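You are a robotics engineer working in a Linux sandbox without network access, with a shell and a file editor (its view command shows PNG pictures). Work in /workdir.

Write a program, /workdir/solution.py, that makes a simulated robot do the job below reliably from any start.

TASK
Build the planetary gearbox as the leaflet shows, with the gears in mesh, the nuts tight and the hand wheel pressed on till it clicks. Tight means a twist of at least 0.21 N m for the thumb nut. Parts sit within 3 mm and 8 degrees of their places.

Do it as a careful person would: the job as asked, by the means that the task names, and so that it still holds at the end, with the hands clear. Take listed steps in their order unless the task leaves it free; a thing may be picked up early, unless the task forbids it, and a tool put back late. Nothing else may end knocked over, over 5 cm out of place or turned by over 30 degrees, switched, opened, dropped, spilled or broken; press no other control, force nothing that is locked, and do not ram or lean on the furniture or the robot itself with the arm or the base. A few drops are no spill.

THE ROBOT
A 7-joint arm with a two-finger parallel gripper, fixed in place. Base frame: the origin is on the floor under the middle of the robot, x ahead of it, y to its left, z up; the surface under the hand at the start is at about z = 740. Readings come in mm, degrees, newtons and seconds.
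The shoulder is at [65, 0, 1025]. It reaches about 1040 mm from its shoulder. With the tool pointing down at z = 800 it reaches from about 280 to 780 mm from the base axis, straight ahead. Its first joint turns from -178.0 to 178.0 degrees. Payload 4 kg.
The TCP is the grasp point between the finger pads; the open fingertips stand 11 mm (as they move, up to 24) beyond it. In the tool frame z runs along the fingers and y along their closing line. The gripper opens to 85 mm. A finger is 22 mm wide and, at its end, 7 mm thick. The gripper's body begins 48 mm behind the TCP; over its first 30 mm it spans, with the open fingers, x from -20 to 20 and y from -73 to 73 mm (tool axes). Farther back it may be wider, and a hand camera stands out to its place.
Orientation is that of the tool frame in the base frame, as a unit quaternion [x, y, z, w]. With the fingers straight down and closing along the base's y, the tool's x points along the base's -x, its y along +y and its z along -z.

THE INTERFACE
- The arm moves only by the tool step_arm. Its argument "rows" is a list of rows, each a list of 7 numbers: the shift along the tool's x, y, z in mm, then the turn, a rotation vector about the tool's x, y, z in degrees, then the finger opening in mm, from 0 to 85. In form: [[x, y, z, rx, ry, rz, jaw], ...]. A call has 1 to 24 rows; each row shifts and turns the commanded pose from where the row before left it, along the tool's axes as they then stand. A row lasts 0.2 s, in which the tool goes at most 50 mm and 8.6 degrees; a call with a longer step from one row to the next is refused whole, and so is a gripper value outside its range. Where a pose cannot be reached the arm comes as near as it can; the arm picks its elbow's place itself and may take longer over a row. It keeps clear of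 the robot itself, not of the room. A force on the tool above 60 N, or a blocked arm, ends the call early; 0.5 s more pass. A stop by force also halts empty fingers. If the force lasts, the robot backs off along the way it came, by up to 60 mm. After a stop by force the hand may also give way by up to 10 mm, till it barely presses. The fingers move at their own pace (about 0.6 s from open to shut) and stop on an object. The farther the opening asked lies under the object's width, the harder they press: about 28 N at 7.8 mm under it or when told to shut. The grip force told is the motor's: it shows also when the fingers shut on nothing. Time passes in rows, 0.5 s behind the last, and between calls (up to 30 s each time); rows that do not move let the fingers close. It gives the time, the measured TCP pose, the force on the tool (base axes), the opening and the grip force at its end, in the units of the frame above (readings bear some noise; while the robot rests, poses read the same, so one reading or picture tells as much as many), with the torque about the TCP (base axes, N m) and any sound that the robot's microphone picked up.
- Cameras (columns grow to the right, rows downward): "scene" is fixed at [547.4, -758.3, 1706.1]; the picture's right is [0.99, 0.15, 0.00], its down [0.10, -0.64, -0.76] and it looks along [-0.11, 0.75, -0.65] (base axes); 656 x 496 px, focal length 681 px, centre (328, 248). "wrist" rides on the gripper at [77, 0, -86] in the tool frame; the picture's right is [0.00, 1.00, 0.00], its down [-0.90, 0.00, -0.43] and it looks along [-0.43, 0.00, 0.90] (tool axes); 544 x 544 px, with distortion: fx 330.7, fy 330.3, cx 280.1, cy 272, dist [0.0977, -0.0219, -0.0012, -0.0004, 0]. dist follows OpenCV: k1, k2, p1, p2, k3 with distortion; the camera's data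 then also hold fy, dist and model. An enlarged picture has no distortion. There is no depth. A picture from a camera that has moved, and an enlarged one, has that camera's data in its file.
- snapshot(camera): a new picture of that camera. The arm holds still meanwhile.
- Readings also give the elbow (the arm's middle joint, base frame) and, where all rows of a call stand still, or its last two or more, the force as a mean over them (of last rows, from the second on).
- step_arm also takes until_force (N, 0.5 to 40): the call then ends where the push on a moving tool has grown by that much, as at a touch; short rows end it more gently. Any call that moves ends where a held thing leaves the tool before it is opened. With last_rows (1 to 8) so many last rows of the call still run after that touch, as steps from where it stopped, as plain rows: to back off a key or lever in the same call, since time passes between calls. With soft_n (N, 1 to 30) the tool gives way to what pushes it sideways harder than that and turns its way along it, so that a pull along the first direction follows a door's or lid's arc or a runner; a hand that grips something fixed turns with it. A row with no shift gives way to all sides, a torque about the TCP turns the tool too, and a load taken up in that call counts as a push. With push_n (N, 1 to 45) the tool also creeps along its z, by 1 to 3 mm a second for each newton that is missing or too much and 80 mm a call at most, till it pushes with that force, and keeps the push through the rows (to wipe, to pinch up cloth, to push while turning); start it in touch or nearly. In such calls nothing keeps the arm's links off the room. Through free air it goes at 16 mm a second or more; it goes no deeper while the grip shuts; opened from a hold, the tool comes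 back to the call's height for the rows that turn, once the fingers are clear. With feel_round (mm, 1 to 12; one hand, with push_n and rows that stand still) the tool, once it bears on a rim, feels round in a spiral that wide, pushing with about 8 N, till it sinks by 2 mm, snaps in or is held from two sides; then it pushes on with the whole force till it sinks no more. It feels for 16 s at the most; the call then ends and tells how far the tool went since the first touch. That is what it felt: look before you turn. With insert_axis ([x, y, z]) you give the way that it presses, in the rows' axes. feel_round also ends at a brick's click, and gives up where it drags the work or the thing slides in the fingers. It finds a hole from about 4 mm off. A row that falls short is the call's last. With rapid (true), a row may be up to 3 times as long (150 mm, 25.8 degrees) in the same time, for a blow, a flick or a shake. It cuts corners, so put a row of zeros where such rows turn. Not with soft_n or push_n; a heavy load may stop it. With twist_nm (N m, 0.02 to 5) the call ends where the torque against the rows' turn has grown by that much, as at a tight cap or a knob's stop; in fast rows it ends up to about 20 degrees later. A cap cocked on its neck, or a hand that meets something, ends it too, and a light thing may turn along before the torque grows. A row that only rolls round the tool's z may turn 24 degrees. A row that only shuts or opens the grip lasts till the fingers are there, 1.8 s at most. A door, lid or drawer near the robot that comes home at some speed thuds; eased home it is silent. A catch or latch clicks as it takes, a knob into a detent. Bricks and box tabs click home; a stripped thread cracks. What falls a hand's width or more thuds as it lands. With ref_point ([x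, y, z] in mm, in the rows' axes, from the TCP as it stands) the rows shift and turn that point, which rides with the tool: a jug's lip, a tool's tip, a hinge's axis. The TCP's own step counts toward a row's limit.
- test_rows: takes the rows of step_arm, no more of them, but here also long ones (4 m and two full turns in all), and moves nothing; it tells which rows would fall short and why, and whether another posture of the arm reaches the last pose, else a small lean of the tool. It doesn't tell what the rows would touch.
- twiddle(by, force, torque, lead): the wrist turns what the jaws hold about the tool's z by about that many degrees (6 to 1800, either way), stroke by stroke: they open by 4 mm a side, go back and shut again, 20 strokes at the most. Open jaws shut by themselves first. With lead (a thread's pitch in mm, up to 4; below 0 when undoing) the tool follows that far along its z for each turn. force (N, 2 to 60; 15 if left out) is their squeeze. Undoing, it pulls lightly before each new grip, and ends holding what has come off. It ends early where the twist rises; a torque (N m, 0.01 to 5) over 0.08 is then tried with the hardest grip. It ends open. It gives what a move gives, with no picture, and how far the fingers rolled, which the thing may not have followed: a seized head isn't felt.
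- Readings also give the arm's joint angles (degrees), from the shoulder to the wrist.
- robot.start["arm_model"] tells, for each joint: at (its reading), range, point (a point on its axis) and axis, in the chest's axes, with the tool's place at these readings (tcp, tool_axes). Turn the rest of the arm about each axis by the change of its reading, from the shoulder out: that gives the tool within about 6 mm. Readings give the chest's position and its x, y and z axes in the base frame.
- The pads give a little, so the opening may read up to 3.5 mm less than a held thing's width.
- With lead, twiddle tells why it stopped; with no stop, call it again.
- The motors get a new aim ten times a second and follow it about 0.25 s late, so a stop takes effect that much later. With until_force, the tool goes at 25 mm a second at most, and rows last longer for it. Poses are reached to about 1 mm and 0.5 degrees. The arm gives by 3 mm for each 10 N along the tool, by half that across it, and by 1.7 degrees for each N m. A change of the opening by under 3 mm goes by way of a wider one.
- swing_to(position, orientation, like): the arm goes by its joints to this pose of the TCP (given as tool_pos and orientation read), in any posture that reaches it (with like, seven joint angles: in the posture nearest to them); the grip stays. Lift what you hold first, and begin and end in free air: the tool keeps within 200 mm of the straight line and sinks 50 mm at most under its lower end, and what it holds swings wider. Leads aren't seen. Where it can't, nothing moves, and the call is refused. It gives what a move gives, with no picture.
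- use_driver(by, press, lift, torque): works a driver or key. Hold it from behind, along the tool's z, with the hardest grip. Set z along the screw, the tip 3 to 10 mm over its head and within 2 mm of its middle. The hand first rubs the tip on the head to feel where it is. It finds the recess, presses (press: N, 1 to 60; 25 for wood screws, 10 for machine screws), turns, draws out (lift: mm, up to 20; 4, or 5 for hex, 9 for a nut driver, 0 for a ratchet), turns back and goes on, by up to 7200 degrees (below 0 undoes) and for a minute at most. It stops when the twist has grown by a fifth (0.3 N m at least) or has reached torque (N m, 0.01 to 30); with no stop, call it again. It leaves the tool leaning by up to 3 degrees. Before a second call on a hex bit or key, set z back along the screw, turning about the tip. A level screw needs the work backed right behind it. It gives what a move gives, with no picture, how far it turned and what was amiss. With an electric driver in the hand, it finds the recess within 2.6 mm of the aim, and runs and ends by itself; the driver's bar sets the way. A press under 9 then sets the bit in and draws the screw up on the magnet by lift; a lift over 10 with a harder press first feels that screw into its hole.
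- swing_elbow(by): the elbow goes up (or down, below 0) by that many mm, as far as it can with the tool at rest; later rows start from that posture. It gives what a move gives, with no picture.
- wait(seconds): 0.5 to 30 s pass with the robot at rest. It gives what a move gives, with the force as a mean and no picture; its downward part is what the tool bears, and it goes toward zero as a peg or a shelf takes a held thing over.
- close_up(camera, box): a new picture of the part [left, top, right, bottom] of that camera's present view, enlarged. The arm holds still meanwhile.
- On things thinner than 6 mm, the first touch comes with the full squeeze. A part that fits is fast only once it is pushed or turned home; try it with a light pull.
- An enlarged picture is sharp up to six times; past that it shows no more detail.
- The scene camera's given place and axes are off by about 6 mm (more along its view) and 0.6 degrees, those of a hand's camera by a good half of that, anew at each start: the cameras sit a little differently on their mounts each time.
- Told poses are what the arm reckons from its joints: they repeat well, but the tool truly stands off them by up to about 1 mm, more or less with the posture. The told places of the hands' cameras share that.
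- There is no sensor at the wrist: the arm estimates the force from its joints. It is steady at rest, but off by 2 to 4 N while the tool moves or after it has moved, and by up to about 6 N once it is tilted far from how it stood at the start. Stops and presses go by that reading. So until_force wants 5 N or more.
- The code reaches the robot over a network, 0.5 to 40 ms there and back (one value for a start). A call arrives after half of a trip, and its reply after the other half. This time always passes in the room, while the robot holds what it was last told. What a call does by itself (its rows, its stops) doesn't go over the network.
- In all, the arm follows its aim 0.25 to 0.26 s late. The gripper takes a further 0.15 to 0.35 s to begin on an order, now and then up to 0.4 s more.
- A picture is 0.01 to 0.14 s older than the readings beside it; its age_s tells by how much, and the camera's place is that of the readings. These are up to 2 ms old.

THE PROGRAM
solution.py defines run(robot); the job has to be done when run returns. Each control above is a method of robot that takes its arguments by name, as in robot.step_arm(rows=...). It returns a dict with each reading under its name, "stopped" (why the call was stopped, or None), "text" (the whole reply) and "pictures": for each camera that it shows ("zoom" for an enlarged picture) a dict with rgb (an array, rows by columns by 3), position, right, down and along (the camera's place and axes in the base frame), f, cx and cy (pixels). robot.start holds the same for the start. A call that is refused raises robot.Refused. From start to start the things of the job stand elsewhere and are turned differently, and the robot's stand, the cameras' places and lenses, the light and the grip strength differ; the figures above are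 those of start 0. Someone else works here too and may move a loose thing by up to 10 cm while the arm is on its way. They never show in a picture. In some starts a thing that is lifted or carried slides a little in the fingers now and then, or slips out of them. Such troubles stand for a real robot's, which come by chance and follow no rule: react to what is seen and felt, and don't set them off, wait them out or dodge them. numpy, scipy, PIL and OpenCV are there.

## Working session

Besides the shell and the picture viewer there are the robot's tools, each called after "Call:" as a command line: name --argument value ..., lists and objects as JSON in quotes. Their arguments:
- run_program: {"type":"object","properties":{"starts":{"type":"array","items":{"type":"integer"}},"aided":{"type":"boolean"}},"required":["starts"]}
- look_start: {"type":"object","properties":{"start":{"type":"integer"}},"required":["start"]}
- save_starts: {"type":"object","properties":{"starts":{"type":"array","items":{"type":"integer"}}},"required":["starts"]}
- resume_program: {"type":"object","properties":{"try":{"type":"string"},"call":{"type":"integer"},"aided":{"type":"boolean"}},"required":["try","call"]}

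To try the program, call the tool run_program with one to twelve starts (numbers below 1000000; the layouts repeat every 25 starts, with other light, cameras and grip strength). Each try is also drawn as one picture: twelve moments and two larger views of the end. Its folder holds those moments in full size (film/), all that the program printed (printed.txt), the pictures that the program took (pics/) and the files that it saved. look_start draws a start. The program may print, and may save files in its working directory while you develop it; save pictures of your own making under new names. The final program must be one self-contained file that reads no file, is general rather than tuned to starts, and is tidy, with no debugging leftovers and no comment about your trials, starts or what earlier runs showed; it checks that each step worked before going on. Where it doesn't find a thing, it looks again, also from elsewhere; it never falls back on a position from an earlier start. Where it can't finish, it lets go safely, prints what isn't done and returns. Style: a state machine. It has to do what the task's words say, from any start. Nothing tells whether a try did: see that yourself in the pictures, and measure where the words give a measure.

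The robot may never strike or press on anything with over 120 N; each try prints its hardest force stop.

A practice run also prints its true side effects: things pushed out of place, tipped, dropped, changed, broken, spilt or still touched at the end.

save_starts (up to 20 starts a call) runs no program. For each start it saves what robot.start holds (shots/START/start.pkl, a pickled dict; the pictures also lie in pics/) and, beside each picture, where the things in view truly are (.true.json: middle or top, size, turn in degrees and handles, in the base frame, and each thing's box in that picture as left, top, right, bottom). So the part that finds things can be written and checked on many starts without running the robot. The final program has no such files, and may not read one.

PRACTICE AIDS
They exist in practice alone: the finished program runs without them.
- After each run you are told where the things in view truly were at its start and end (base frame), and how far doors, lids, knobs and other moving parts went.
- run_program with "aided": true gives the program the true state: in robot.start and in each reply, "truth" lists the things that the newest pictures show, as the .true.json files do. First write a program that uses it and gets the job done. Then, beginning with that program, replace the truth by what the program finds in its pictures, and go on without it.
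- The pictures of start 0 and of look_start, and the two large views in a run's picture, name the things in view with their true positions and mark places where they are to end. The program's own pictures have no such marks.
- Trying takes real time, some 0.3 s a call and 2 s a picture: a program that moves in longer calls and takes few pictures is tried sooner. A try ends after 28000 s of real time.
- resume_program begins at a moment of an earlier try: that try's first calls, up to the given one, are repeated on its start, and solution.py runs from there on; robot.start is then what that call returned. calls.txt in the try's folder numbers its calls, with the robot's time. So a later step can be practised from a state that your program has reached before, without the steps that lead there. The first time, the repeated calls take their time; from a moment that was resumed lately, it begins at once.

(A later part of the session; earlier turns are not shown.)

```bash
cd /workdir && cat src/80_job.py
```

```text
# ---------------------------------------------------------------- the job


class Job:
    """The state machine. Each state is a method that returns the next one, or None at the end.

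    The plain round for a part is choose, locate, grasp, carry, aim, insert, (screw or press,) check."""

    def __init__(self, robot):
        self.robot = robot
        self.arm = Arm(robot)
        self.eye = Eye(robot, self.arm)
        scene = View(robot.start["pictures"]["scene"])
        self.middle = scene.ground(scene.centre, TABLE)[0]
        self.steps = leaflet_steps()
        self.step = self.steps[0]
        self.bench = self.pilot = None
        self.thing = self.grip = self.load = self.target = self.last_seen = None
        self.overviews, self.inspected, self.leads, self.trims, self.doubts = [], [], [], [], []
        self.surveys = self.setbacks = self.jams = 0
        self.fastened = False

    def run(self):
        state = self.survey
        while state is not None:
            state = self.advance(state)
        self.finish()

    def advance(self, state):
        try:
            return state()
        except Slipped as trouble:
            self.last_seen = apply(self.arm.T, self.load.middle())
            return self.setback(trouble, self.open_hand)
        except (Blocked, self.robot.Refused) as trouble:
            return self.setback(trouble, self.back_off)

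    def setback(self, why, then):
        """Counts a hitch in the present step and goes on, or gives up after too many."""
        print(f"{self.step.part.name}: {why}")
        self.setbacks += 1
        if self.pilot is not None:
            self.pilot.variety = 6.0 * max(0, self.setbacks - 3)
        return then if self.setbacks < 16 else None

    # ------------------------------------------------------------ looking for parts

    def home(self):
        """Puts the arm high over the table with the elbow up and the wrist unwound."""
        arm = self.arm
        radius, azimuth, z, *turn = arm.coordinates(arm.aim)
        drawn_in = [arm.stance(min(radius, 520), azimuth, height, *turn) for height in (max(z, TABLE + 160), TABLE + 390)]
        arm.move(raised(arm.aim, max(0, TABLE + 130 - z)), *drawn_in, step=45)
        azimuth = arm.bearing(self.middle)[1]
        T = arm.stance(440, azimuth, TABLE + 390)
        arm.control("swing_to", position=T[:3, 3].tolist(), like=[azimuth, 15, 0, 75, 0, 90, 0],
                    orientation=Rotation.from_matrix(T[:3, :3]).as_quat().tolist())

    def untangle(self):
        _, _, swivel, _, forearm, wrist, _ = self.arm.reply["joint angles"]
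        if abs(swivel) > 85 or abs(forearm) > 100 or wrist < 0:
            self.home()

    def survey(self):
        """Looks over the whole table, from other places each time."""
        arm, views = self.arm, []
        self.home()
        azimuth = arm.bearing(self.middle)[1] + (0, 11, -11)[self.surveys % 3]
        inner = (560, 500, 620)[self.surveys % 3]
        self.surveys += 1
        for radius, lean, offsets in ((inner, 8, (-45, -15, 15, 45)), (740, 27, (48, 24, 0, -24, -48))):
            for offset in offsets:
                arm.move(arm.stance(radius, azimuth + offset, TABLE + 340, lean=lean), jaw=85, step=45)
                views.append(self.eye.look())
        arm.move(arm.stance(520, azimuth - 40, TABLE + 300), step=45)
        self.overviews, self.inspected = views, []
        return self.calibrate if self.bench is None else self.take_stock

    def calibrate(self):
        """Measures the plate and how the camera sits on the hand, from pictures all round the plate."""
        tint = table_tint(self.overviews)
        plan = Plan(self.overviews, tint, self.middle)
        if plan.plate() is None:
            return self.setback("base plate not found", self.survey)
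        bench, views = Bench(plan, tint, plan.plate()), []
        pilot = Pilot(self.arm, self.eye, bench)
        radius, azimuth = self.arm.bearing(bench.plate[:3, 3])
        for roll, back, height in ((-110, 15, 150), (-55, 70, 175), (0, 15, 135), (55, 70, 175), (110, 15, 150)):
            pilot.travel(self.arm.stance(radius, azimuth, TABLE + height, roll) @ pose(-back))
            views.append(self.eye.close_up(apply(bench.plate, PLATE.skin)))
        turns = [bench.plate @ pose(z=z, yaw=quarter + yaw)
                 for z in (-6, 0, 6) for quarter in range(0, 360, 90) for yaw in range(-3, 4)]
        rough, _ = search(views[2], PLATE, turns, 15, 1.2)
        mount, bench.plate, quality = hand_eye(views, PLATE, placed(rough, bench.plate[:3, 3]))
        if quality < 0.65:
            return self.setback("base plate not recognised", self.survey)
        self.eye.mount, self.bench, self.pilot = mount, bench, pilot
        return self.take_stock

    def take_stock(self):
        self.bench.loose = []
        for view in self.overviews:
            view.T = view.told @ self.eye.mount
            self.bench.update(view)
        return self.inspect

    def inspect(self):
        """Takes a nearer look at whatever the survey could not make out."""
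        strangers = [stranger for view in self.overviews for stranger in self.bench.strangers(view)]
        spots = [spot for _, spot in strangers if all(np.linalg.norm(spot - done) > 50 for done in self.inspected)]
        if not spots or len(self.inspected) > 8:
            self.leads = strangers
            return self.choose
        self.inspected.append(spots[0])
        self.pilot.travel(self.pilot.lookout(spots[0], 300))
        self.bench.update(self.eye.look())
        return self.inspect

    def choose(self):
        """Takes up the next kind of part, and pairs parts with seats so that the ways are short."""
        bench, left = self.bench, [step for step in self.steps if not step.done]
        if not left:
            return None
        self.step, self.target = left[0], bench.plate @ left[0].seat
        steps = [step for step in left if step.part is self.step.part]
        things = [thing for thing in bench.loose if thing.part is self.step.part]
        if not things:
            return self.seek
        ways = np.array([[apart(thing.T, bench.plate @ step.seat) - 2000 * min(thing.quality, 0.4)
                          for thing in things] for step in steps])
        step, thing = min(zip(*linear_sum_assignment(ways)), key=lambda pair: ways[pair])
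        self.step, self.target, self.thing = steps[step], bench.plate @ steps[step].seat, things[thing]
        return self.locate

    def measure(self, thing, reach):
        """Fits a loose thing in a close-up and gives the fit's quality."""
        shape, middle = thing.part.shape, thing.middle()
        view, others = self.eye.close_up(thing.points()), self.bench.built()
        turns = np.arange(-6, 6.1, 1.5) if shape.period or not thing.standing() else [0]
        T, _ = search(view, shape, [pose(*middle, yaw) @ pose(*-middle) @ thing.T for yaw in turns], reach, 0.4, others)
        thing.T, thing.quality = refine([view], shape, T, reaches=(0.8, 0.5, 0.3), others=others)
        return thing.quality

    def mislaid(self, thing, why):
        """Strikes a thing off the list, to look for it anew."""
        self.bench.loose = [other for other in self.bench.loose if other is not thing]
        self.last_seen = thing.middle()
        return self.setback(why, self.look_round)

    def locate(self):
        """Looks at the chosen part from nearby; it may have been moved since it was seen."""
        old = self.thing
        self.untangle()
        self.pilot.travel(self.pilot.lookout(old.middle(), 200 + old.part.shape.radius * 0.8))
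        seen = [thing for thing in self.bench.update(self.eye.look()) if thing.part is old.part]
        self.thing = min(seen, key=lambda thing: apart(thing.T, old.T), default=old)
        if old in self.bench.loose:
            self.thing = old
        elif self.thing is old:
            return self.mislaid(old, "no longer where it was")
        if self.measure(self.thing, 4) < (0.68 if old.part is NUT else 0.5):
            self.bench.loose.remove(self.thing)
            self.leads.insert(0, (old.part.paint, self.thing.middle()))
            return self.setback("not seen standing there", self.seek)
        return self.grasp

    def look_round(self):
        """Looks for a part round the place where it was last known to be."""
        bench, part, spot = self.bench, self.step.part, self.last_seen
        self.untangle()
        self.pilot.travel(self.pilot.lookout(np.r_[spot[:2], TABLE], 330))
        view, known = self.eye.look(), [thing.T for thing in bench.loose]
        for thing in bench.update(view):
            if thing.part is part and all(apart(thing.T, T) > 8 for T in known):
                self.thing = thing
                return self.locate
        self.leads = sorted(bench.strangers(view), key=lambda lead: np.linalg.norm(lead[1] - spot)) + [(part.paint, spot)]
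        if bench.off_plate(spot) < 60:
            quarters = apply(bench.plate, around([[50, 50, PLATE_TOP]], 4))
            self.leads += [(part.paint, at) for at in sorted(quarters, key=lambda at: np.linalg.norm(at - spot))]
        return self.seek

    def seek(self):
        """Searches at the next lead for the wanted part, in whatever pose it may have come to rest."""
        bench, part, views = self.bench, self.step.part, []
        spot = next((spot for paint, spot in self.leads if paint == part.paint), None)
        if spot is None:
            self.setbacks += 3
            return self.setback("not in sight", self.survey)
        self.leads = [lead for lead in self.leads if lead[0] != part.paint or math.dist(lead[1][:2], spot[:2]) > 25]
        spot = np.r_[spot[:2], TABLE + (30 if bench.off_plate(spot) < 0 else 10)]
        for side in (-90, 0, 90):
            self.pilot.travel(self.pilot.lookout(spot, 230 + part.shape.size / 2, side))
            views.append(self.eye.close_up(spot + SIDES * (55 + part.shape.size)))
        others = bench.built() + [thing.body() for thing in bench.loose]
        self.thing = find_fallen(views, [bench.traces(view, part.paint) for view in views], part, spot, 65, others)
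        if self.thing.quality < (0.55 if part.paint == "grey" and bench.off_plate(self.thing.middle()) < 0 else 0.33):
            return self.seek
        if self.seated(self.thing) and (self.fastened or part not in (NUT, WHEEL)):
            return self.accept
        bench.loose.append(self.thing)
        return self.grasp

    # ------------------------------------------------------------ handling

    def grasp(self):
        arm, thing = self.arm, self.thing
        grip = self.grip = self.pilot.grip(thing)
        if grip is None:
            return self.mislaid(thing, "no room for the fingers")
        gap = thing.points()[:, 2].max() + 14 - Hand(grip.opening).lowest(thing.T @ grip.tool)
        self.pilot.travel(raised(thing.T @ grip.tool, gap), grip.opening)
        if self.measure(thing, 3) < (0.42 if thing.standing() else 0.28):
            return self.mislaid(thing, "not under the hand")
        goal = thing.T @ grip.tool
        arm.glide(raised(goal, gap - 8))
        if arm.move(goal, step=5, until_force=8) and arm.T[2, 3] > goal[2, 3] + 2:
            return self.mislaid(thing, "the fingers met something")
        if not arm.pinch(grip.width):
            arm.set_jaw(grip.opening)
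            return self.mislaid(thing, "not between the fingers")
        self.bench.loose.remove(thing)
        self.load, self.trims = Thing(thing.part, inv(grip.tool)), []
        if self.threaded(thing) and grip.fits:
            self.match_turn(self.target)
            return self.insert
        arm.move(raised(arm.aim, 12), step=6)
        return self.carry if grip.fits else self.set_down

    def look_at_load(self):
        """Measures how the load sits in the fingers; says whether it could."""
        view = self.eye.close_up(apply(self.arm.T, self.load.points()), margin=24)
        load = find_held(view, paints(view, self.bench.tint)[self.load.part.paint], self.load)
        if load.quality > 0.55:
            self.load = load
        return load.quality > 0.55

    def let_go(self):
        self.arm.set_jaw(self.grip.width + 9)
        self.arm.move(raised(self.arm.aim, 30), step=10)

    def set_down(self):
        """Puts the load on the table, as nearly upright as the grip allows, to take it anew."""
        arm = self.arm
        place = self.pilot.free_place(self.load, self.grip.rest)
        if place is None:
            return self.setback("no free place on the table", None)
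        self.pilot.carry(place @ inv(self.load.T), self.load)
        if self.look_at_load():
            arm.glide(raised(place, 30) @ inv(self.load.T), raised(place, 8) @ inv(self.load.T), step=15)
        arm.feel(place[2, 3] - (arm.aim @ self.load.T)[2, 3] - 5, 6, step=1.5)
        self.thing = Thing(self.load.part, place)
        self.let_go()
        self.setbacks += 1
        if self.grip.tilt > 45:
            self.leads.insert(0, (self.load.part.paint, self.thing.middle()))
            return self.seek
        self.thing.T = pose(*self.thing.middle()[:2], TABLE, yaw_of(place))
        self.bench.loose.append(self.thing)
        return self.locate

    def open_hand(self):
        """Opens the fingers after they have lost their load."""
        self.let_go()
        return self.look_round

    def back_off(self):
        """Frees the hand after a move that did not go as planned."""
        self.arm.move(raised(self.arm.aim, 40), step=10)
        if self.arm.held:
            return self.set_down
        self.home()
        return self.survey if self.bench is None else self.choose

    # ------------------------------------------------------------ fitting

    def carry(self):
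        """Brings the load over its seat."""
        target = self.pilot.fitting_pose(self.target, self.load)
        if target is None:
            return self.setback("no room for the hand at its seat", self.set_down)
        self.target = target
        self.pilot.carry(target @ inv(self.load.T), self.load)
        return self.aim

    def refit(self, view, thing, others, sigma, turns=(0,), reach=2.0):
        """Measures a part on the plate anew; says whether it could."""
        shape, others = thing.part.shape, self.bench.built(but=thing) + others
        T, _ = search(view, shape, [thing.T @ pose(yaw=yaw) for yaw in turns], reach, 0.4, others)
        T, quality = refine([view], shape, T, sigma, reaches=(0.8, 0.5, 0.3), others=others)
        if quality > 0.48:
            thing.T = T
        return quality > 0.48

    def find_seat(self):
        """The present step's seat as the camera sees it from here, then its way back if the carrier has crept round."""
        bench, step = self.bench, self.step
        view = self.eye.close_up(apply(bench.plate, PLATE.skin))
        held = [(step.part.shape, view.tool @ self.load.T)]
        plate, quality = refine([view], PLATE, bench.plate, (1, 1, 0.7, 0, 0, 0.2), others=bench.built()[1:] + held)
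        if quality > 0.5:
            for thing in bench.fitted:
                thing.T = plate @ inv(bench.plate) @ thing.T
            bench.plate = plate
        if step.part not in GEARING:
            return [bench.plate @ step.seat]
        carrier, (orbit, spin) = bench.fitted[0], GEARING[step.part]
        view = self.eye.close_up(carrier.points(), margin=30)
        self.refit(view, carrier, held, (0.4, 0.4, 0, 0, 0, 3), np.arange(-60, 60), 0.4)
        hub = placed(bench.plate, [*(carrier.T if orbit else bench.plate)[:2, 3], bench.plate[2, 3]])
        creep = wrap(yaw_of(inv(bench.plate) @ carrier.T), 120)
        turns = np.linspace(creep, 0, 2 + int(abs(creep) / 5)) if abs(creep) > 1.4 else [creep]
        return [hub @ pose(yaw=orbit * turn) @ step.seat @ pose(yaw=spin * turn) for turn in turns]

    def match_turn(self, seat):
        """Aims at that one of the seat's like poses which is nearest to how the load is turned."""
        turn, period = yaw_of(inv(seat) @ self.arm.aim @ self.load.T), self.step.part.shape.period
        self.target = seat @ pose(yaw=round(turn / period) * period if period else turn)

    def aim(self):
        """Sees load and seat from the same place, so that the arm's own errors drop out, and lines them up."""
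        arm, depth = self.arm, self.step.depth
        if not self.look_at_load():
            return self.setback("not recognised in the fingers", self.set_down)
        if self.step.part is NUT and (np.hypot(*self.load.T[:2, 3]) > 1.8 or tilt_of(DOWN @ self.load.T) > 3):
            return self.setback("off the middle of the fingers", self.set_down)
        seat, *way_back = self.find_seat()
        self.match_turn(seat)
        self.trims = [T @ inv(seat) for T in way_back]
        goal = self.target @ inv(self.load.T)
        if self.pilot.fitting_room(goal, self.load) == 0:
            return self.setback("has shifted in the fingers", self.carry)
        arm.glide(raised(goal, max(self.height(), depth + 12)), raised(goal, depth + 10), step=15)
        return self.insert

    def height(self):
        """How far the load stands above its seat."""
        return float((self.arm.T @ self.load.T)[2, 3] - self.target[2, 3])

    def insert(self):
        """Lowers the load onto its seat by feel."""
        arm, step = self.arm, self.step
        arm.move(raised(self.target, -2) @ inv(self.load.T), step=2.5, until_force=9, free=False)
        if step.part in (NUT, WHEEL) and self.height() < step.depth + 2:
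            return self.screw if step.part is NUT else self.press
        for force in (12, 15):
            if 2 < self.height() < step.depth - 2:
                arm.feel(-self.height() - 2, force)
        if self.height() < 2:
            return self.release
        arm.move(raised(arm.aim, max(5, step.depth + 10 - self.height())), step=5, free=False)
        self.jams += 1
        return self.setback("stuck above its seat", self.carry if self.jams % 2 else self.set_down)

    def release(self):
        """Lets go of the seated part, after leading the carrier back with it if that has crept round."""
        if self.trims:
            self.arm.move(*(raised(trim @ self.arm.aim, 2) for trim in self.trims), step=1, until_force=8, free=False)
            carrier = self.bench.fitted[0]
            self.target, carrier.T = self.trims[-1] @ self.target, placed(self.bench.plate, carrier.T[:3, 3])
        self.let_go()
        return self.check

    def screw(self):
        """Runs the nut down its stud and tightens it as far as the grip allows."""
        arm = self.arm
        if self.fastened:
            arm.screw(-540, 0.4)
        self.fastened = any(arm.screw(900, 0.15) for _ in range(4))
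        if self.fastened and not any(arm.screw(45, torque) for torque in (0.31, 0.27, 0.24, 0.22, 0.21, 0.21)):
            self.doubts.append("a thumb nut may not be tight")
        self.let_go()
        return self.check

    def press(self):
        """Pushes the wheel with the shut fingertips, harder each time, until it clicks."""
        arm = self.arm
        top = self.target[2, 3] + self.height() + WHEEL.shape.height
        self.let_go()
        upright = arm.stance(*arm.coordinates(arm.aim)[:4])
        arm.glide(placed(upright, [*self.target[:2, 3], top + fingertip(8) + 8]), jaw=8)
        arm.set_jaw(8, free=True)
        for force in (10, 14, 20, 28, 38):
            arm.feel(-20, force, step=1.0)
            arm.rest()
            self.fastened = "snap" in arm.heard or "click" in arm.heard
            if self.fastened:
                break
        arm.move(raised(arm.aim, 30), step=10)
        return self.check

    def threaded(self, thing):
        """Whether a thing is on the pin or stud of the present seat, at whatever height."""
        offset, period = inv(self.target) @ thing.T, thing.part.shape.period
        astride = thing.part not in (RING, BRIDGE) or abs(wrap(yaw_of(offset), period)) < 2
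        return astride and np.hypot(*offset[:2, 3]) < 2.6 and tilt_of(offset) < 7 and offset[2, 3] < self.step.depth

    def seated(self, thing):
        return self.threaded(thing) and abs(thing.T[2, 3] - self.target[2, 3]) < 2.6

    def check(self):
        """Looks whether the part sits on its seat."""
        arm, part = self.arm, self.step.part
        self.thing = Thing(part, self.target)
        arm.move(self.pilot.above(arm.aim))
        arm.move(arm.aim @ pose(-20), jaw=85)
        seen = self.refit(self.eye.close_up(self.thing.points()), self.thing, [], (1, 1, 2, 0, 0, 3))
        if not seen or not self.seated(self.thing):
            return self.mislaid(self.thing, "not seen on its seat")
        if part in (NUT, WHEEL) and not self.fastened:
            return self.mislaid(self.thing, "not fast")
        return self.accept

    def accept(self):
        self.bench.fitted.append(self.thing)
        self.step.done, self.fastened, self.arm.heard = True, False, ""
        self.setbacks = self.jams = self.pilot.variety = 0
        return self.choose

    def finish(self):
        """Puts down whatever is still held, takes the hand away and reports."""
        if self.arm.held:
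            self.advance(self.set_down)
        self.advance(self.withdraw)
        left = [step.part.name for step in self.steps if not step.done] + self.doubts
        print("not done: " + ", ".join(left) if left else "the gearbox is built")

    def withdraw(self):
        arm = self.arm
        if arm.held:
            arm.feel(TABLE - arm.aim[2, 3], 6)
            self.let_go()
        radius, azimuth, z, *turn = arm.coordinates(arm.aim)
        arm.move(raised(arm.aim, max(0, TABLE + 130 - z)), arm.stance(min(radius, 480), azimuth, TABLE + 260, *turn))


def run(robot):
    Job(robot).run()
```

```bash
cd /workdir && cat src/60_arm.py src/70_bench.py
```

```text
# ---------------------------------------------------------------- the arm


class Slipped(Exception):
    """The fingers have lost what they held."""


class Blocked(Exception):
    """The arm did not get where it was sent."""


class Arm:
    """Moves the tool through poses in the base frame.

    Rows act on the commanded pose, which no reading gives and round which the tool strays a little;
    a Kalman filter keeps track of it."""

    NOISE = np.diag([0.45] * 3 + [0.2] * 3) ** 2
    ROLL = 136.0

    def __init__(self, robot):
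        self.robot = robot
        model, chest = robot.start["arm_model"], np.array(robot.start["chest position"])
        joints = np.array(model["point"])
        self.shoulder = chest + [joints[0, 0], joints[0, 1], joints[1, 2]]
        self.upper_arm, self.forearm = np.linalg.norm(joints[[3, 5]] - joints[[1, 3]], axis=1)
        self.hand = np.linalg.norm(np.array(model["tcp"]) - joints[5])
        self.wrist_limit = model["range"][5][1]
        self.held, self.heard = 0.0, ""
        self.read(robot.start)
        self.jaw = min(85.0, self.width)
        self.forget_aim()

    def read(self, reply):
        self.reply = reply
        self.T = np.eye(4)
        self.T[:3, :3] = Rotation.from_quat(reply["orientation"]).as_matrix()
        self.T[:3, 3] = reply["tool_pos"]
        self.width = reply["width"]
        self.heard += "".join(line for line in reply["text"].splitlines() if line.startswith("heard"))
        self.at_rest = False
        if self.width < self.held - 6:
            self.held = 0.0
            self.forget_aim()
            raise Slipped("slipped from the fingers")
        return reply

    def forget_aim(self):
        self.aim, self.doubt = self.T.copy(), self.NOISE * 9

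    def track_aim(self, aim, free):
        aim = twist(untwist(aim))
        x, y, z = np.radians(aim[:3, 3] - self.aim[:3, 3])
        carry = np.eye(6)
        carry[:3, 3:] = [[0, z, -y], [-z, 0, x], [y, -x, 0]]
        self.aim, self.doubt = aim, carry @ self.doubt @ carry.T + self.NOISE * 0.02
        if free:
            turn = Rotation.from_matrix(self.T[:3, :3] @ aim[:3, :3].T).as_rotvec(degrees=True)
            miss = np.r_[self.T[:3, 3] - aim[:3, 3], turn]
            weighed = np.linalg.solve(self.doubt + self.NOISE, miss)
            if miss @ weighed > 40:
                self.forget_aim()
                return
            fix = twist(self.doubt @ weighed)
            self.aim = placed(fix @ aim, aim[:3, 3] + fix[:3, 3])
            self.doubt = self.doubt - self.doubt @ np.linalg.solve(self.doubt + self.NOISE, self.doubt)

    def control(self, name, **arguments):
        """Any control after which the commanded pose is not known."""
        reply = self.read(getattr(self.robot, name)(**arguments))
        self.forget_aim()
        return reply

    def screw(self, by, torque):
        """Turns a nut, which leaves the fingers open. Says whether the twist rose to the torque."""
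        wound = self.reply["joint angles"][6] - math.copysign(min(abs(by), 150) / 2, by)
        if self.reply["finger_force"] < 2 and abs(wound) > 60:
            self.move(self.aim @ pose(yaw=wound / 2), self.aim @ pose(yaw=wound))
        self.held = 0.0
        reply = self.control("twiddle", by=by, torque=torque, lead=math.copysign(THREAD_PITCH, by))
        self.jaw = self.width
        return "torque asked for" in (reply["stopped"] or "")

    def move(self, *poses, jaw=None, step=30.0, free=True, **options):
        """Goes through the poses in straight lines. Returns why it was stopped, or None."""
        self.jaw = self.jaw if jaw is None else float(jaw)
        way = [self.aim]
        for goal in poses:
            start, change = way[-1], untwist(inv(way[-1]) @ goal)
            count = math.ceil(max(np.linalg.norm(change[:3]) / step, np.linalg.norm(change[3:]) / 8.0, 1e-6))
            way += [blend(start, goal, (k + 1) / count) for k in range(count)]
        for first in range(0, len(way) - 1, 24):
            leg = way[first:first + 25]
            rows = [[*map(float, untwist(inv(a) @ b)), self.jaw] for a, b in zip(leg, leg[1:])]
            stopped = self.read(self.robot.step_arm(rows=rows, **options))["stopped"]
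            if stopped and "on the row's line" in stopped and len(poses) == 1:
                line = unit(leg[-1][:3, 3] - leg[0][:3, 3])
                self.track_aim(pose(*line * (line @ (self.T[:3, 3] - self.aim[:3, 3]))) @ self.aim, False)
                return stopped
            if stopped or "push_n" in options or "soft_n" in options:
                self.forget_aim()
                return stopped
            self.track_aim(self.aim @ inv(leg[0]) @ leg[-1], free)
        return None

    def glide(self, *poses, **options):
        """A move through free air, which has to arrive."""
        stopped = self.move(*poses, **options)
        if stopped or np.abs(untwist(inv(self.T) @ poses[-1])).max() > 4:
            raise Blocked(stopped or "the arm fell short")

    def feel(self, dz, force, step=2.5):
        """Goes straight up or down until the force has grown by so much; says whether it has."""
        return self.move(raised(self.aim, dz), step=step, until_force=force, free=False) is not None

    def set_jaw(self, opening, free=False):
        self.held = 0.0
        self.move(self.aim, self.aim, jaw=opening, free=free)

    def pinch(self, width):
        """Shuts the fingers hard on a thing of this width; says whether it is between them."""
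        self.set_jaw(max(0.0, width - 10))
        self.held = width if -4.5 < self.width - width < 3 else 0.0
        return self.held > 0

    def rest(self):
        """Lets the last creep of a move die away."""
        if not self.at_rest:
            self.read(self.robot.wait(seconds=0.7))
            self.at_rest = True

    def bearing(self, position):
        """Distance and direction of a position, seen from the arm's foot."""
        x, y = np.asarray(position)[:2] - self.shoulder[:2]
        return math.hypot(x, y), math.degrees(math.atan2(y, x))

    def stance(self, radius, azimuth, z, roll=0.0, lean=0.0, cant=0.0):
        """Tool pose from polar coordinates. With no roll the camera is on the far side; lean tips outward."""
        return (pose(*self.shoulder[:2], 0, azimuth) @ twist([radius, 0, z, cant, -lean, 0])
                @ pose(yaw=roll) @ DOWN)

    def coordinates(self, T):
        """The inverse of stance."""
        radius, azimuth = self.bearing(T[:3, 3])
        local = pose(yaw=-azimuth) @ T @ DOWN
        tip = unit(np.cross([0, 0, 1], local[:3, 2])) * tilt_of(local)
        return np.array([radius, azimuth, T[2, 3], yaw_of(twist([0, 0, 0, *-tip]) @ local), -tip[1], tip[0]])

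    def strain(self, T):
        """How far a pose asks too much of the arm's length or of its wrist; 0 if it is within reach."""
        way = T[:3, 3] - self.hand * T[:3, 2] - self.shoulder
        span, full = float(np.linalg.norm(way)), self.upper_arm + self.forearm
        if not 0.37 * full < span < 0.984 * full:
            return max(0.37 * full - span, span - 0.984 * full) + 1
        droop = math.acos((self.forearm ** 2 + span ** 2 - self.upper_arm ** 2) / (2 * self.forearm * span))
        pitch = math.asin(way[2] / span) - droop
        forearm = np.r_[unit(way[:2]) * math.cos(pitch), math.sin(pitch)]
        bend = math.degrees(math.acos(np.clip(forearm @ T[:3, 2], -1, 1)))
        return max(0.0, bend + 8 - self.wrist_limit, abs(self.coordinates(T)[3]) - self.ROLL)


class Eye:
    """The wrist camera."""

    def __init__(self, robot, arm):
        self.robot, self.arm = robot, arm
        self.lens = View(robot.start["pictures"]["wrist"])
        self.told, self.count = inv(arm.T) @ self.lens.told, 1
        self.mount = np.eye(4)

    def view(self, picture):
        view = View(picture, self.mount)
        self.count += 1
        if self.count < 16:
            self.told = blend(self.told, inv(self.arm.T) @ view.told, 1 / self.count)
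        view.tool = view.told @ inv(self.told)
        view.blockers = [(Hand(self.arm.width), view.tool)]
        return view

    def look(self):
        self.arm.rest()
        return self.view(self.robot.snapshot(camera="wrist")["pictures"]["wrist"])

    def close_up(self, points, margin=12):
        """An enlarged picture of as many of the points as the camera sees."""
        self.arm.rest()
        size = self.lens.size
        pixels = np.clip(self.lens.project(points, self.arm.T @ self.told @ self.mount), 0, size)
        low, high = pixels.min(0), pixels.max(0)
        half = int(np.clip((high - low).max() / 2 + margin, size.min() / 10, size.min() / 2 - 1))
        middle = np.clip((low + high) / 2, half, size - half).astype(int)
        box = [*(middle - half).tolist(), *(middle + half).tolist()]
        return self.view(self.robot.close_up(camera="wrist", box=box)["pictures"]["zoom"])



# ---------------------------------------------------------------- the work place


class Step:
    """One part to fit: its seat in the plate's frame, and how far above that it meets its pin or stud."""

    def __init__(self, part, radius, angle, z, entry):
        self.part, self.depth = part, entry - z
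        self.seat = pose(yaw=angle) @ pose(radius, 0, z)
        self.done = False


def leaflet_steps():
    return [Step(CARRIER, 0, 0, CARRIER_SEAT, 34),
            *(Step(BUSH, PIN_CIRCLE, angle, GEAR_SEAT, 50) for angle in PINS),
            Step(RING, 0, 60, GEAR_SEAT, STUD_TOP),
            *(Step(PLANET, PIN_CIRCLE, angle, GEAR_SEAT, 51) for angle in PINS),
            Step(SUN, 0, 15, GEAR_SEAT, 37),
            *(Step(SPACER, STUD_CIRCLE, angle, 37.5, STUD_TOP) for angle in STUDS),
            Step(BRIDGE, 0, 60, 57.5, STUD_TOP),
            *(Step(NUT, STUD_CIRCLE, angle, 66.5, STUD_TOP) for angle in STUDS),
            Step(WHEEL, 0, 0, 77.8, 88)]


class Bench:
    """What is known of the table and the things on it."""

    def __init__(self, plan, tint, plate):
        self.plan, self.tint, self.plate = plan, tint, plate
        self.loose, self.fitted = [], []
        self.boards, self.board_points = [], np.zeros((0, 3))
        foot = plan.leaflet(plate)
        if foot is not None:
            *board, self.board_points = leaflet_board(*foot)
            self.boards = [tuple(board)]

    def built(self, but=None):
        """(shape, pose) of the plate and the parts already on it."""
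        return [(PLATE, self.plate)] + [thing.body() for thing in self.fitted if thing is not but]

    def obstacles(self, but=None):
        deck = np.array(list(itertools.product(range(-96, 97, 12), range(-96, 97, 12), [PLATE_TOP - 2])))
        things = [thing.points() for thing in self.loose + self.fitted if thing is not but]
        return np.concatenate([self.board_points, apply(self.plate, np.r_[PLATE.skin, deck]), *things])

    def off_plate(self, spot):
        """How far a spot lies outside the plate's edge."""
        return float(np.abs(apply(inv(self.plate), spot)[:2]).max()) - 100

    def in_the_open(self, spot):
        """Whether a spot is on the table and not under the leaflet."""
        return self.plan.inside(spot) > 8 and not len(near(self.board_points, spot, 14))

    def masks(self, view):
        """A picture's colour masks, with the grey one cleared of the floor and of thin fringes."""
        masks = paints(view, self.tint)
        masks["grey"] = grown(grown(masks["grey"] & self.plan.top_in(view), -1), 1)
        return masks

    def accounted_for(self, view, paint):
        """Mask of where known things may show a paint in a picture; any of them has some grey about it."""
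        alike = [thing.body() for thing in self.loose + self.fitted if paint in (thing.part.paint, "grey")]
        return covered(view, self.boards + alike + [(PLATE, self.plate)] * (paint == "grey"), 4)

    def traces(self, view, paint):
        """Per pixel, how much it looks like a thing of this paint that is not yet known (0 to 1)."""
        return (self.masks(view)[paint] * np.where(self.accounted_for(view, paint), 0.5, 1)).astype(np.float32)

    def strangers(self, view):
        """(paint, spot) of the patches on the table that no known thing accounts for."""
        masks, found = self.masks(view), []
        for paint in sorted({part.paint for part in PARTS}):
            spots = blobs(view, masks[paint] & ~self.accounted_for(view, paint), (200 if paint == "grey" else 70, 12000))
            found += [(paint, spot) for spot, _ in spots if self.in_the_open(spot)]
        return found

    def update(self, view):
        """Brings the list of loose things in line with a picture; returns those that it shows."""
        masks = self.masks(view)
        seen = spot_things(view, masks, self.built() + self.boards)
        seen = [thing for thing in seen if self.in_the_open(thing.middle())]

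        def gone(old):
            if any(old.part is new.part and apart(old.T, new.T) < 15 + old.part.shape.radius for new in seen):
                return True
            points = old.points()
            if not view.unblocked(points, self.boards).all() or unit(view.T[:3, 3] - old.middle())[2] < 0.6:
                return False
            column, row = np.round(view.project(points)).astype(int).T
            return masks[old.part.paint][row, column].mean() < 0.08

        self.loose = [old for old in self.loose if not gone(old)] + seen
        return seen


# ---------------------------------------------------------------- planning


class Grip:
    """A way to hold a part, and the tilt at which the hand can then put it on the table."""

    def __init__(self, part, pinch, tool, opening, tilt):
        self.tool, self.width, self.opening, self.tilt = tool, pinch.width, opening, tilt
        self.fits = pinch in part.pinches and np.allclose(tool, pinch.tool(0))
        tipped = twist([0, 0, 0, *unit(np.cross([0, 0, 1], tool[:3, 2])) * tilt]) @ pose(*-part.shape.middle)
        self.rest = raised(tipped, -apply(tipped, part.shape.skin)[:, 2].min())


class Pilot:
    """Chooses poses and ways for the hand that it can reach and that keep it clear of things."""

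    CRUISE, CARRY = TABLE + 103.0, TABLE + 40.0

    def __init__(self, arm, eye, bench):
        self.arm, self.eye, self.bench = arm, eye, bench
        self.random, self.variety = np.random.default_rng(0), 0.0

    def whim(self):
        """A random cost, so that a choice that has failed is not made over and over."""
        return self.random.uniform(0, self.variety)

    def above(self, T):
        """The pose raised until the hand passes over everything but the leaflet."""
        return raised(T, max(0.0, self.CRUISE - Hand(0).lowest(T)))

    def afloat(self, T, load, points):
        """The pose at the least height at which hand and load are well clear of the points."""
        hand, middle = Hand(self.arm.width), apply(T, load.middle())
        needed = near(points, middle, load.part.shape.size + 22)[:, 2].max(initial=0) + 18
        T = raised(T, max(needed, self.CARRY) - min(hand.lowest(T), apply(T, load.points())[:, 2].min()))
        while hand.clearance(T, points) < 10:
            T = raised(T, 8)
        return T

    def crossing(self, goal, stride, load=None):
        """Poses that lead from high over the tool to high over the goal, bent round the leaflet where need be."""
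        arm, hand, board = self.arm, Hand(85), self.bench.board_points
        start, end = arm.coordinates(self.above(arm.aim)), arm.coordinates(self.above(goal))
        wound = arm.reply["joint angles"][6]
        start[3] = wound + wrap(start[3] - wound)
        shares = np.linspace(0, 1, math.ceil(max(np.abs(end - start) / [stride, stride / 10, 40, 7, 7, 7]) + 1.01))
        bends = np.minimum(1, 4 * np.minimum(shares, 1 - shares))

        def room(T):
            brushes = load is not None and len(near(board, apply(T, load.middle()), load.part.shape.size + 15))
            return 0.0 if brushes else hand.clearance(T, board)

        ways = []
        for inward, upward in ((0, 0), (60, 0), (120, 0), (200, 0), (120, 120), (120, 240)):
            line = start + np.outer(shares, end - start) + np.outer(bends, [-inward, 0, upward, 0, 0, 0])
            way = [arm.stance(*point) for point in line]
            ways.append((min(map(room, way[1:-1]), default=40.0), way))
            if ways[-1][0] > 15:
                break
        return max(ways, key=lambda way: way[0])[1]

    def travel(self, goal, jaw=85):
        """Takes the empty hand up, across and down to the goal."""
        way = self.crossing(goal, 40)
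        if jaw > self.arm.jaw + 3 and way[0][2, 3] > self.arm.aim[2, 3] + 5:
            self.arm.glide(way[0], step=45)
        self.arm.glide(*way, goal, jaw=jaw, step=45)

    def carry(self, goal, load):
        """Brings the load over the goal, at an easy pace and no higher than need be."""
        points = self.bench.obstacles()
        way = [self.afloat(T, load, points) for T in self.crossing(goal, 20, load)]
        heights = [max(T[2, 3] for T in way[max(0, k - 1):k + 2]) for k in range(len(way))]
        self.arm.glide(*(raised(T, z - T[2, 3]) for T, z in zip(way, heights)), way[-1], step=26)

    def lookout(self, spot, distance, side=None):
        """A pose from which the camera has the spot in free view: from above, or aslant from a side (degrees)."""
        radius, azimuth = self.arm.bearing(spot)
        sighted = apply(self.eye.told, distance * unit(np.array([0, -0.25 * (side is None), 1])))
        options = []
        for roll, lean in itertools.product((0, -45, 45, -90, 90, -130, 130), range(-10, 60, 5)):
            T = self.arm.stance(radius, azimuth, 0, roll, lean)
            T = self.above(placed(T, spot - T[:3, :3] @ sighted))
            cost = abs(lean) + (abs(roll) / 10 if side is None else abs(roll - side) / 2) + self.whim()
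            cost += 3 * max(0, 30 - Hand(85).clearance(T, self.bench.board_points)) + 200 * self.arm.strain(T)
            options.append((cost, T))
        return min(options, key=lambda option: option[0])[1]

    def holds_on(self, thing):
        """(cost, end, pinch, lean, tilt) of the ways to come at a thing; those that need no regrip are cheapest."""
        part, holds = thing.part, []
        ends = [thing.T, thing.T @ part.shape.flip] if part.reversible and not thing.standing() else [thing.T]
        for end, pinch in itertools.product(ends, (*part.pinches, *part.makeshifts)):
            frame, whim = end @ pinch.T, self.whim() + 120 * (pinch not in part.pinches)
            for lean in range(-176, 177, 4):
                back = np.array([-math.sin(math.radians(lean)), 0, math.cos(math.radians(lean))])
                slant, askew = np.degrees(np.arccos(np.clip([frame[2, :3] @ back, pinch.T[2, :3] @ back], -1, 1)))
                for tilt in (0, 12, 24, 90, 180):
                    if max(slant, abs(askew - tilt)) < 57 and (tilt == 0 or askew > 36):
                        cost = slant / 2 + 1.5 * max(slant, abs(askew - tilt)) + 25 * (askew > 1) + 3 * tilt
                        holds.append((cost + 120 * abs(frame[2, 1]) * (askew > 1) + whim, end, pinch, lean, tilt))
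        return sorted(holds, key=lambda hold: hold[0])

    def grip(self, thing):
        """The best grip on a loose thing, or None. A reversible thing is labelled anew if that suits better."""
        arm, part = self.arm, thing.part
        points, own = near(self.bench.obstacles(but=thing), thing.middle(), 300), thing.points()
        floor = TABLE + PLATE_TOP * (self.bench.off_plate(thing.middle()) < 0)
        least, best = math.inf, None
        for cost, end, pinch, lean, tilt in self.holds_on(thing):
            if cost > least:
                break
            depths, rises = ((9, 6, 3, 0, -3), (0, 4, -3, 8, -6)) if lean else ((9,), (0, 4, 8))
            for depth, rise, spare in itertools.product(depths, rises, (16, 8, 5)):
                tool = pinch.tool(lean, depth, rise)
                T, hand, shut = end @ tool, Hand(pinch.width + spare), Hand(pinch.width + 2)
                roll, _, cant = arm.coordinates(T)[3:]
                total = cost + abs(roll) / 15 + abs(cant) / 4 + 2 * abs(rise) + (9 - depth) / 2 + 250 / spare ** 2
                if total > least or min(hand.lowest(T), shut.lowest(T)) < floor + 0.7 or pinch.hold(tool) < 6:
                    continue
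                if arm.strain(T) or arm.strain(self.above(T)):
                    break
                grip = Grip(part, pinch, tool, pinch.width + spare, tilt)
                if shut.lowest(grip.rest @ tool) < 0.3 or shut.clearance(T, own) == 0 and part is not RING:
                    continue
                room = hand.descent(T, points)
                total += 2 * max(0, 12 - room) + 30 * max(0, 3 - room)
                if total < least and room > 0.5 and hand.descent(T, own) > 1:
                    least, best, thing.T = total, grip, end
        return best

    def fitting_room(self, T, load):
        """How much room the hand has at a tool pose on the plate; 0 if it is out of reach."""
        if self.arm.strain(T) or self.arm.strain(raised(T, 80)):
            return 0.0
        return Hand(self.arm.held + 9).descent(T, near(self.bench.obstacles(), apply(T, load.middle()), 260))

    def fitting_pose(self, seat, load):
        """Which of the part's like poses on a seat suits the hand best, or None."""
        options = []
        for turn in range(0, 360, load.part.shape.period or 10):
            T = seat @ pose(yaw=turn) @ inv(load.T)
            room, aside = self.fitting_room(T, load), apart(T @ pose(70), self.bench.plate)
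            if room > 0.5:
                cost = 10 * max(0, 6 - room) + aside / 10 + (self.arm.coordinates(T)[3] / 40) ** 2
                options.append((cost + self.whim(), turn))
        return seat @ pose(yaw=min(options)[1]) if options else None

    def free_place(self, load, rest):
        """A pose for the load on a free bit of table within easy reach, or None. `rest` is how it is to lie there."""
        bench, arm = self.bench, self.arm
        points, hand, here = bench.obstacles(), Hand(arm.held + 16), apply(arm.aim, load.middle())
        spots = []
        for radius, azimuth in itertools.product(range(400, 661, 20), arm.bearing(here)[1] + np.arange(-80, 81, 2.5)):
            spot = np.r_[arm.shoulder[:2] + polar(radius, azimuth), TABLE]
            room = min(np.linalg.norm((points[::3] - spot)[:, :2], axis=1).min(), bench.plan.inside(spot) - 25,
                       *(apart(pose(*spot), thing.T) - thing.part.shape.radius for thing in bench.loose),
                       bench.off_plate(spot)) - load.part.shape.radius
            if room > 15:
                spots.append((np.linalg.norm(spot - here) + 10 * max(0, 50 - room) + 10 * self.whim(), spot))
        for _, spot in sorted(spots, key=lambda option: option[0])[:150]:
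            turns = []
            for turn in range(0, 360, 10):
                place = pose(*spot, turn) @ rest
                T = place @ inv(load.T)
                if not arm.strain(T) and not arm.strain(self.above(T)) and hand.descent(T, points) > 8:
                    outward = place[:2, 2] @ unit(spot[:2] - arm.shoulder[:2])
                    swing = np.abs(arm.coordinates(T) - arm.coordinates(arm.aim))[3:].sum()
                    turns.append((swing + abs(arm.coordinates(T)[3]) + 400 * max(0, outward), turn))
            if turns:
                return pose(*spot, min(turns)[1]) @ rest
        return None
```

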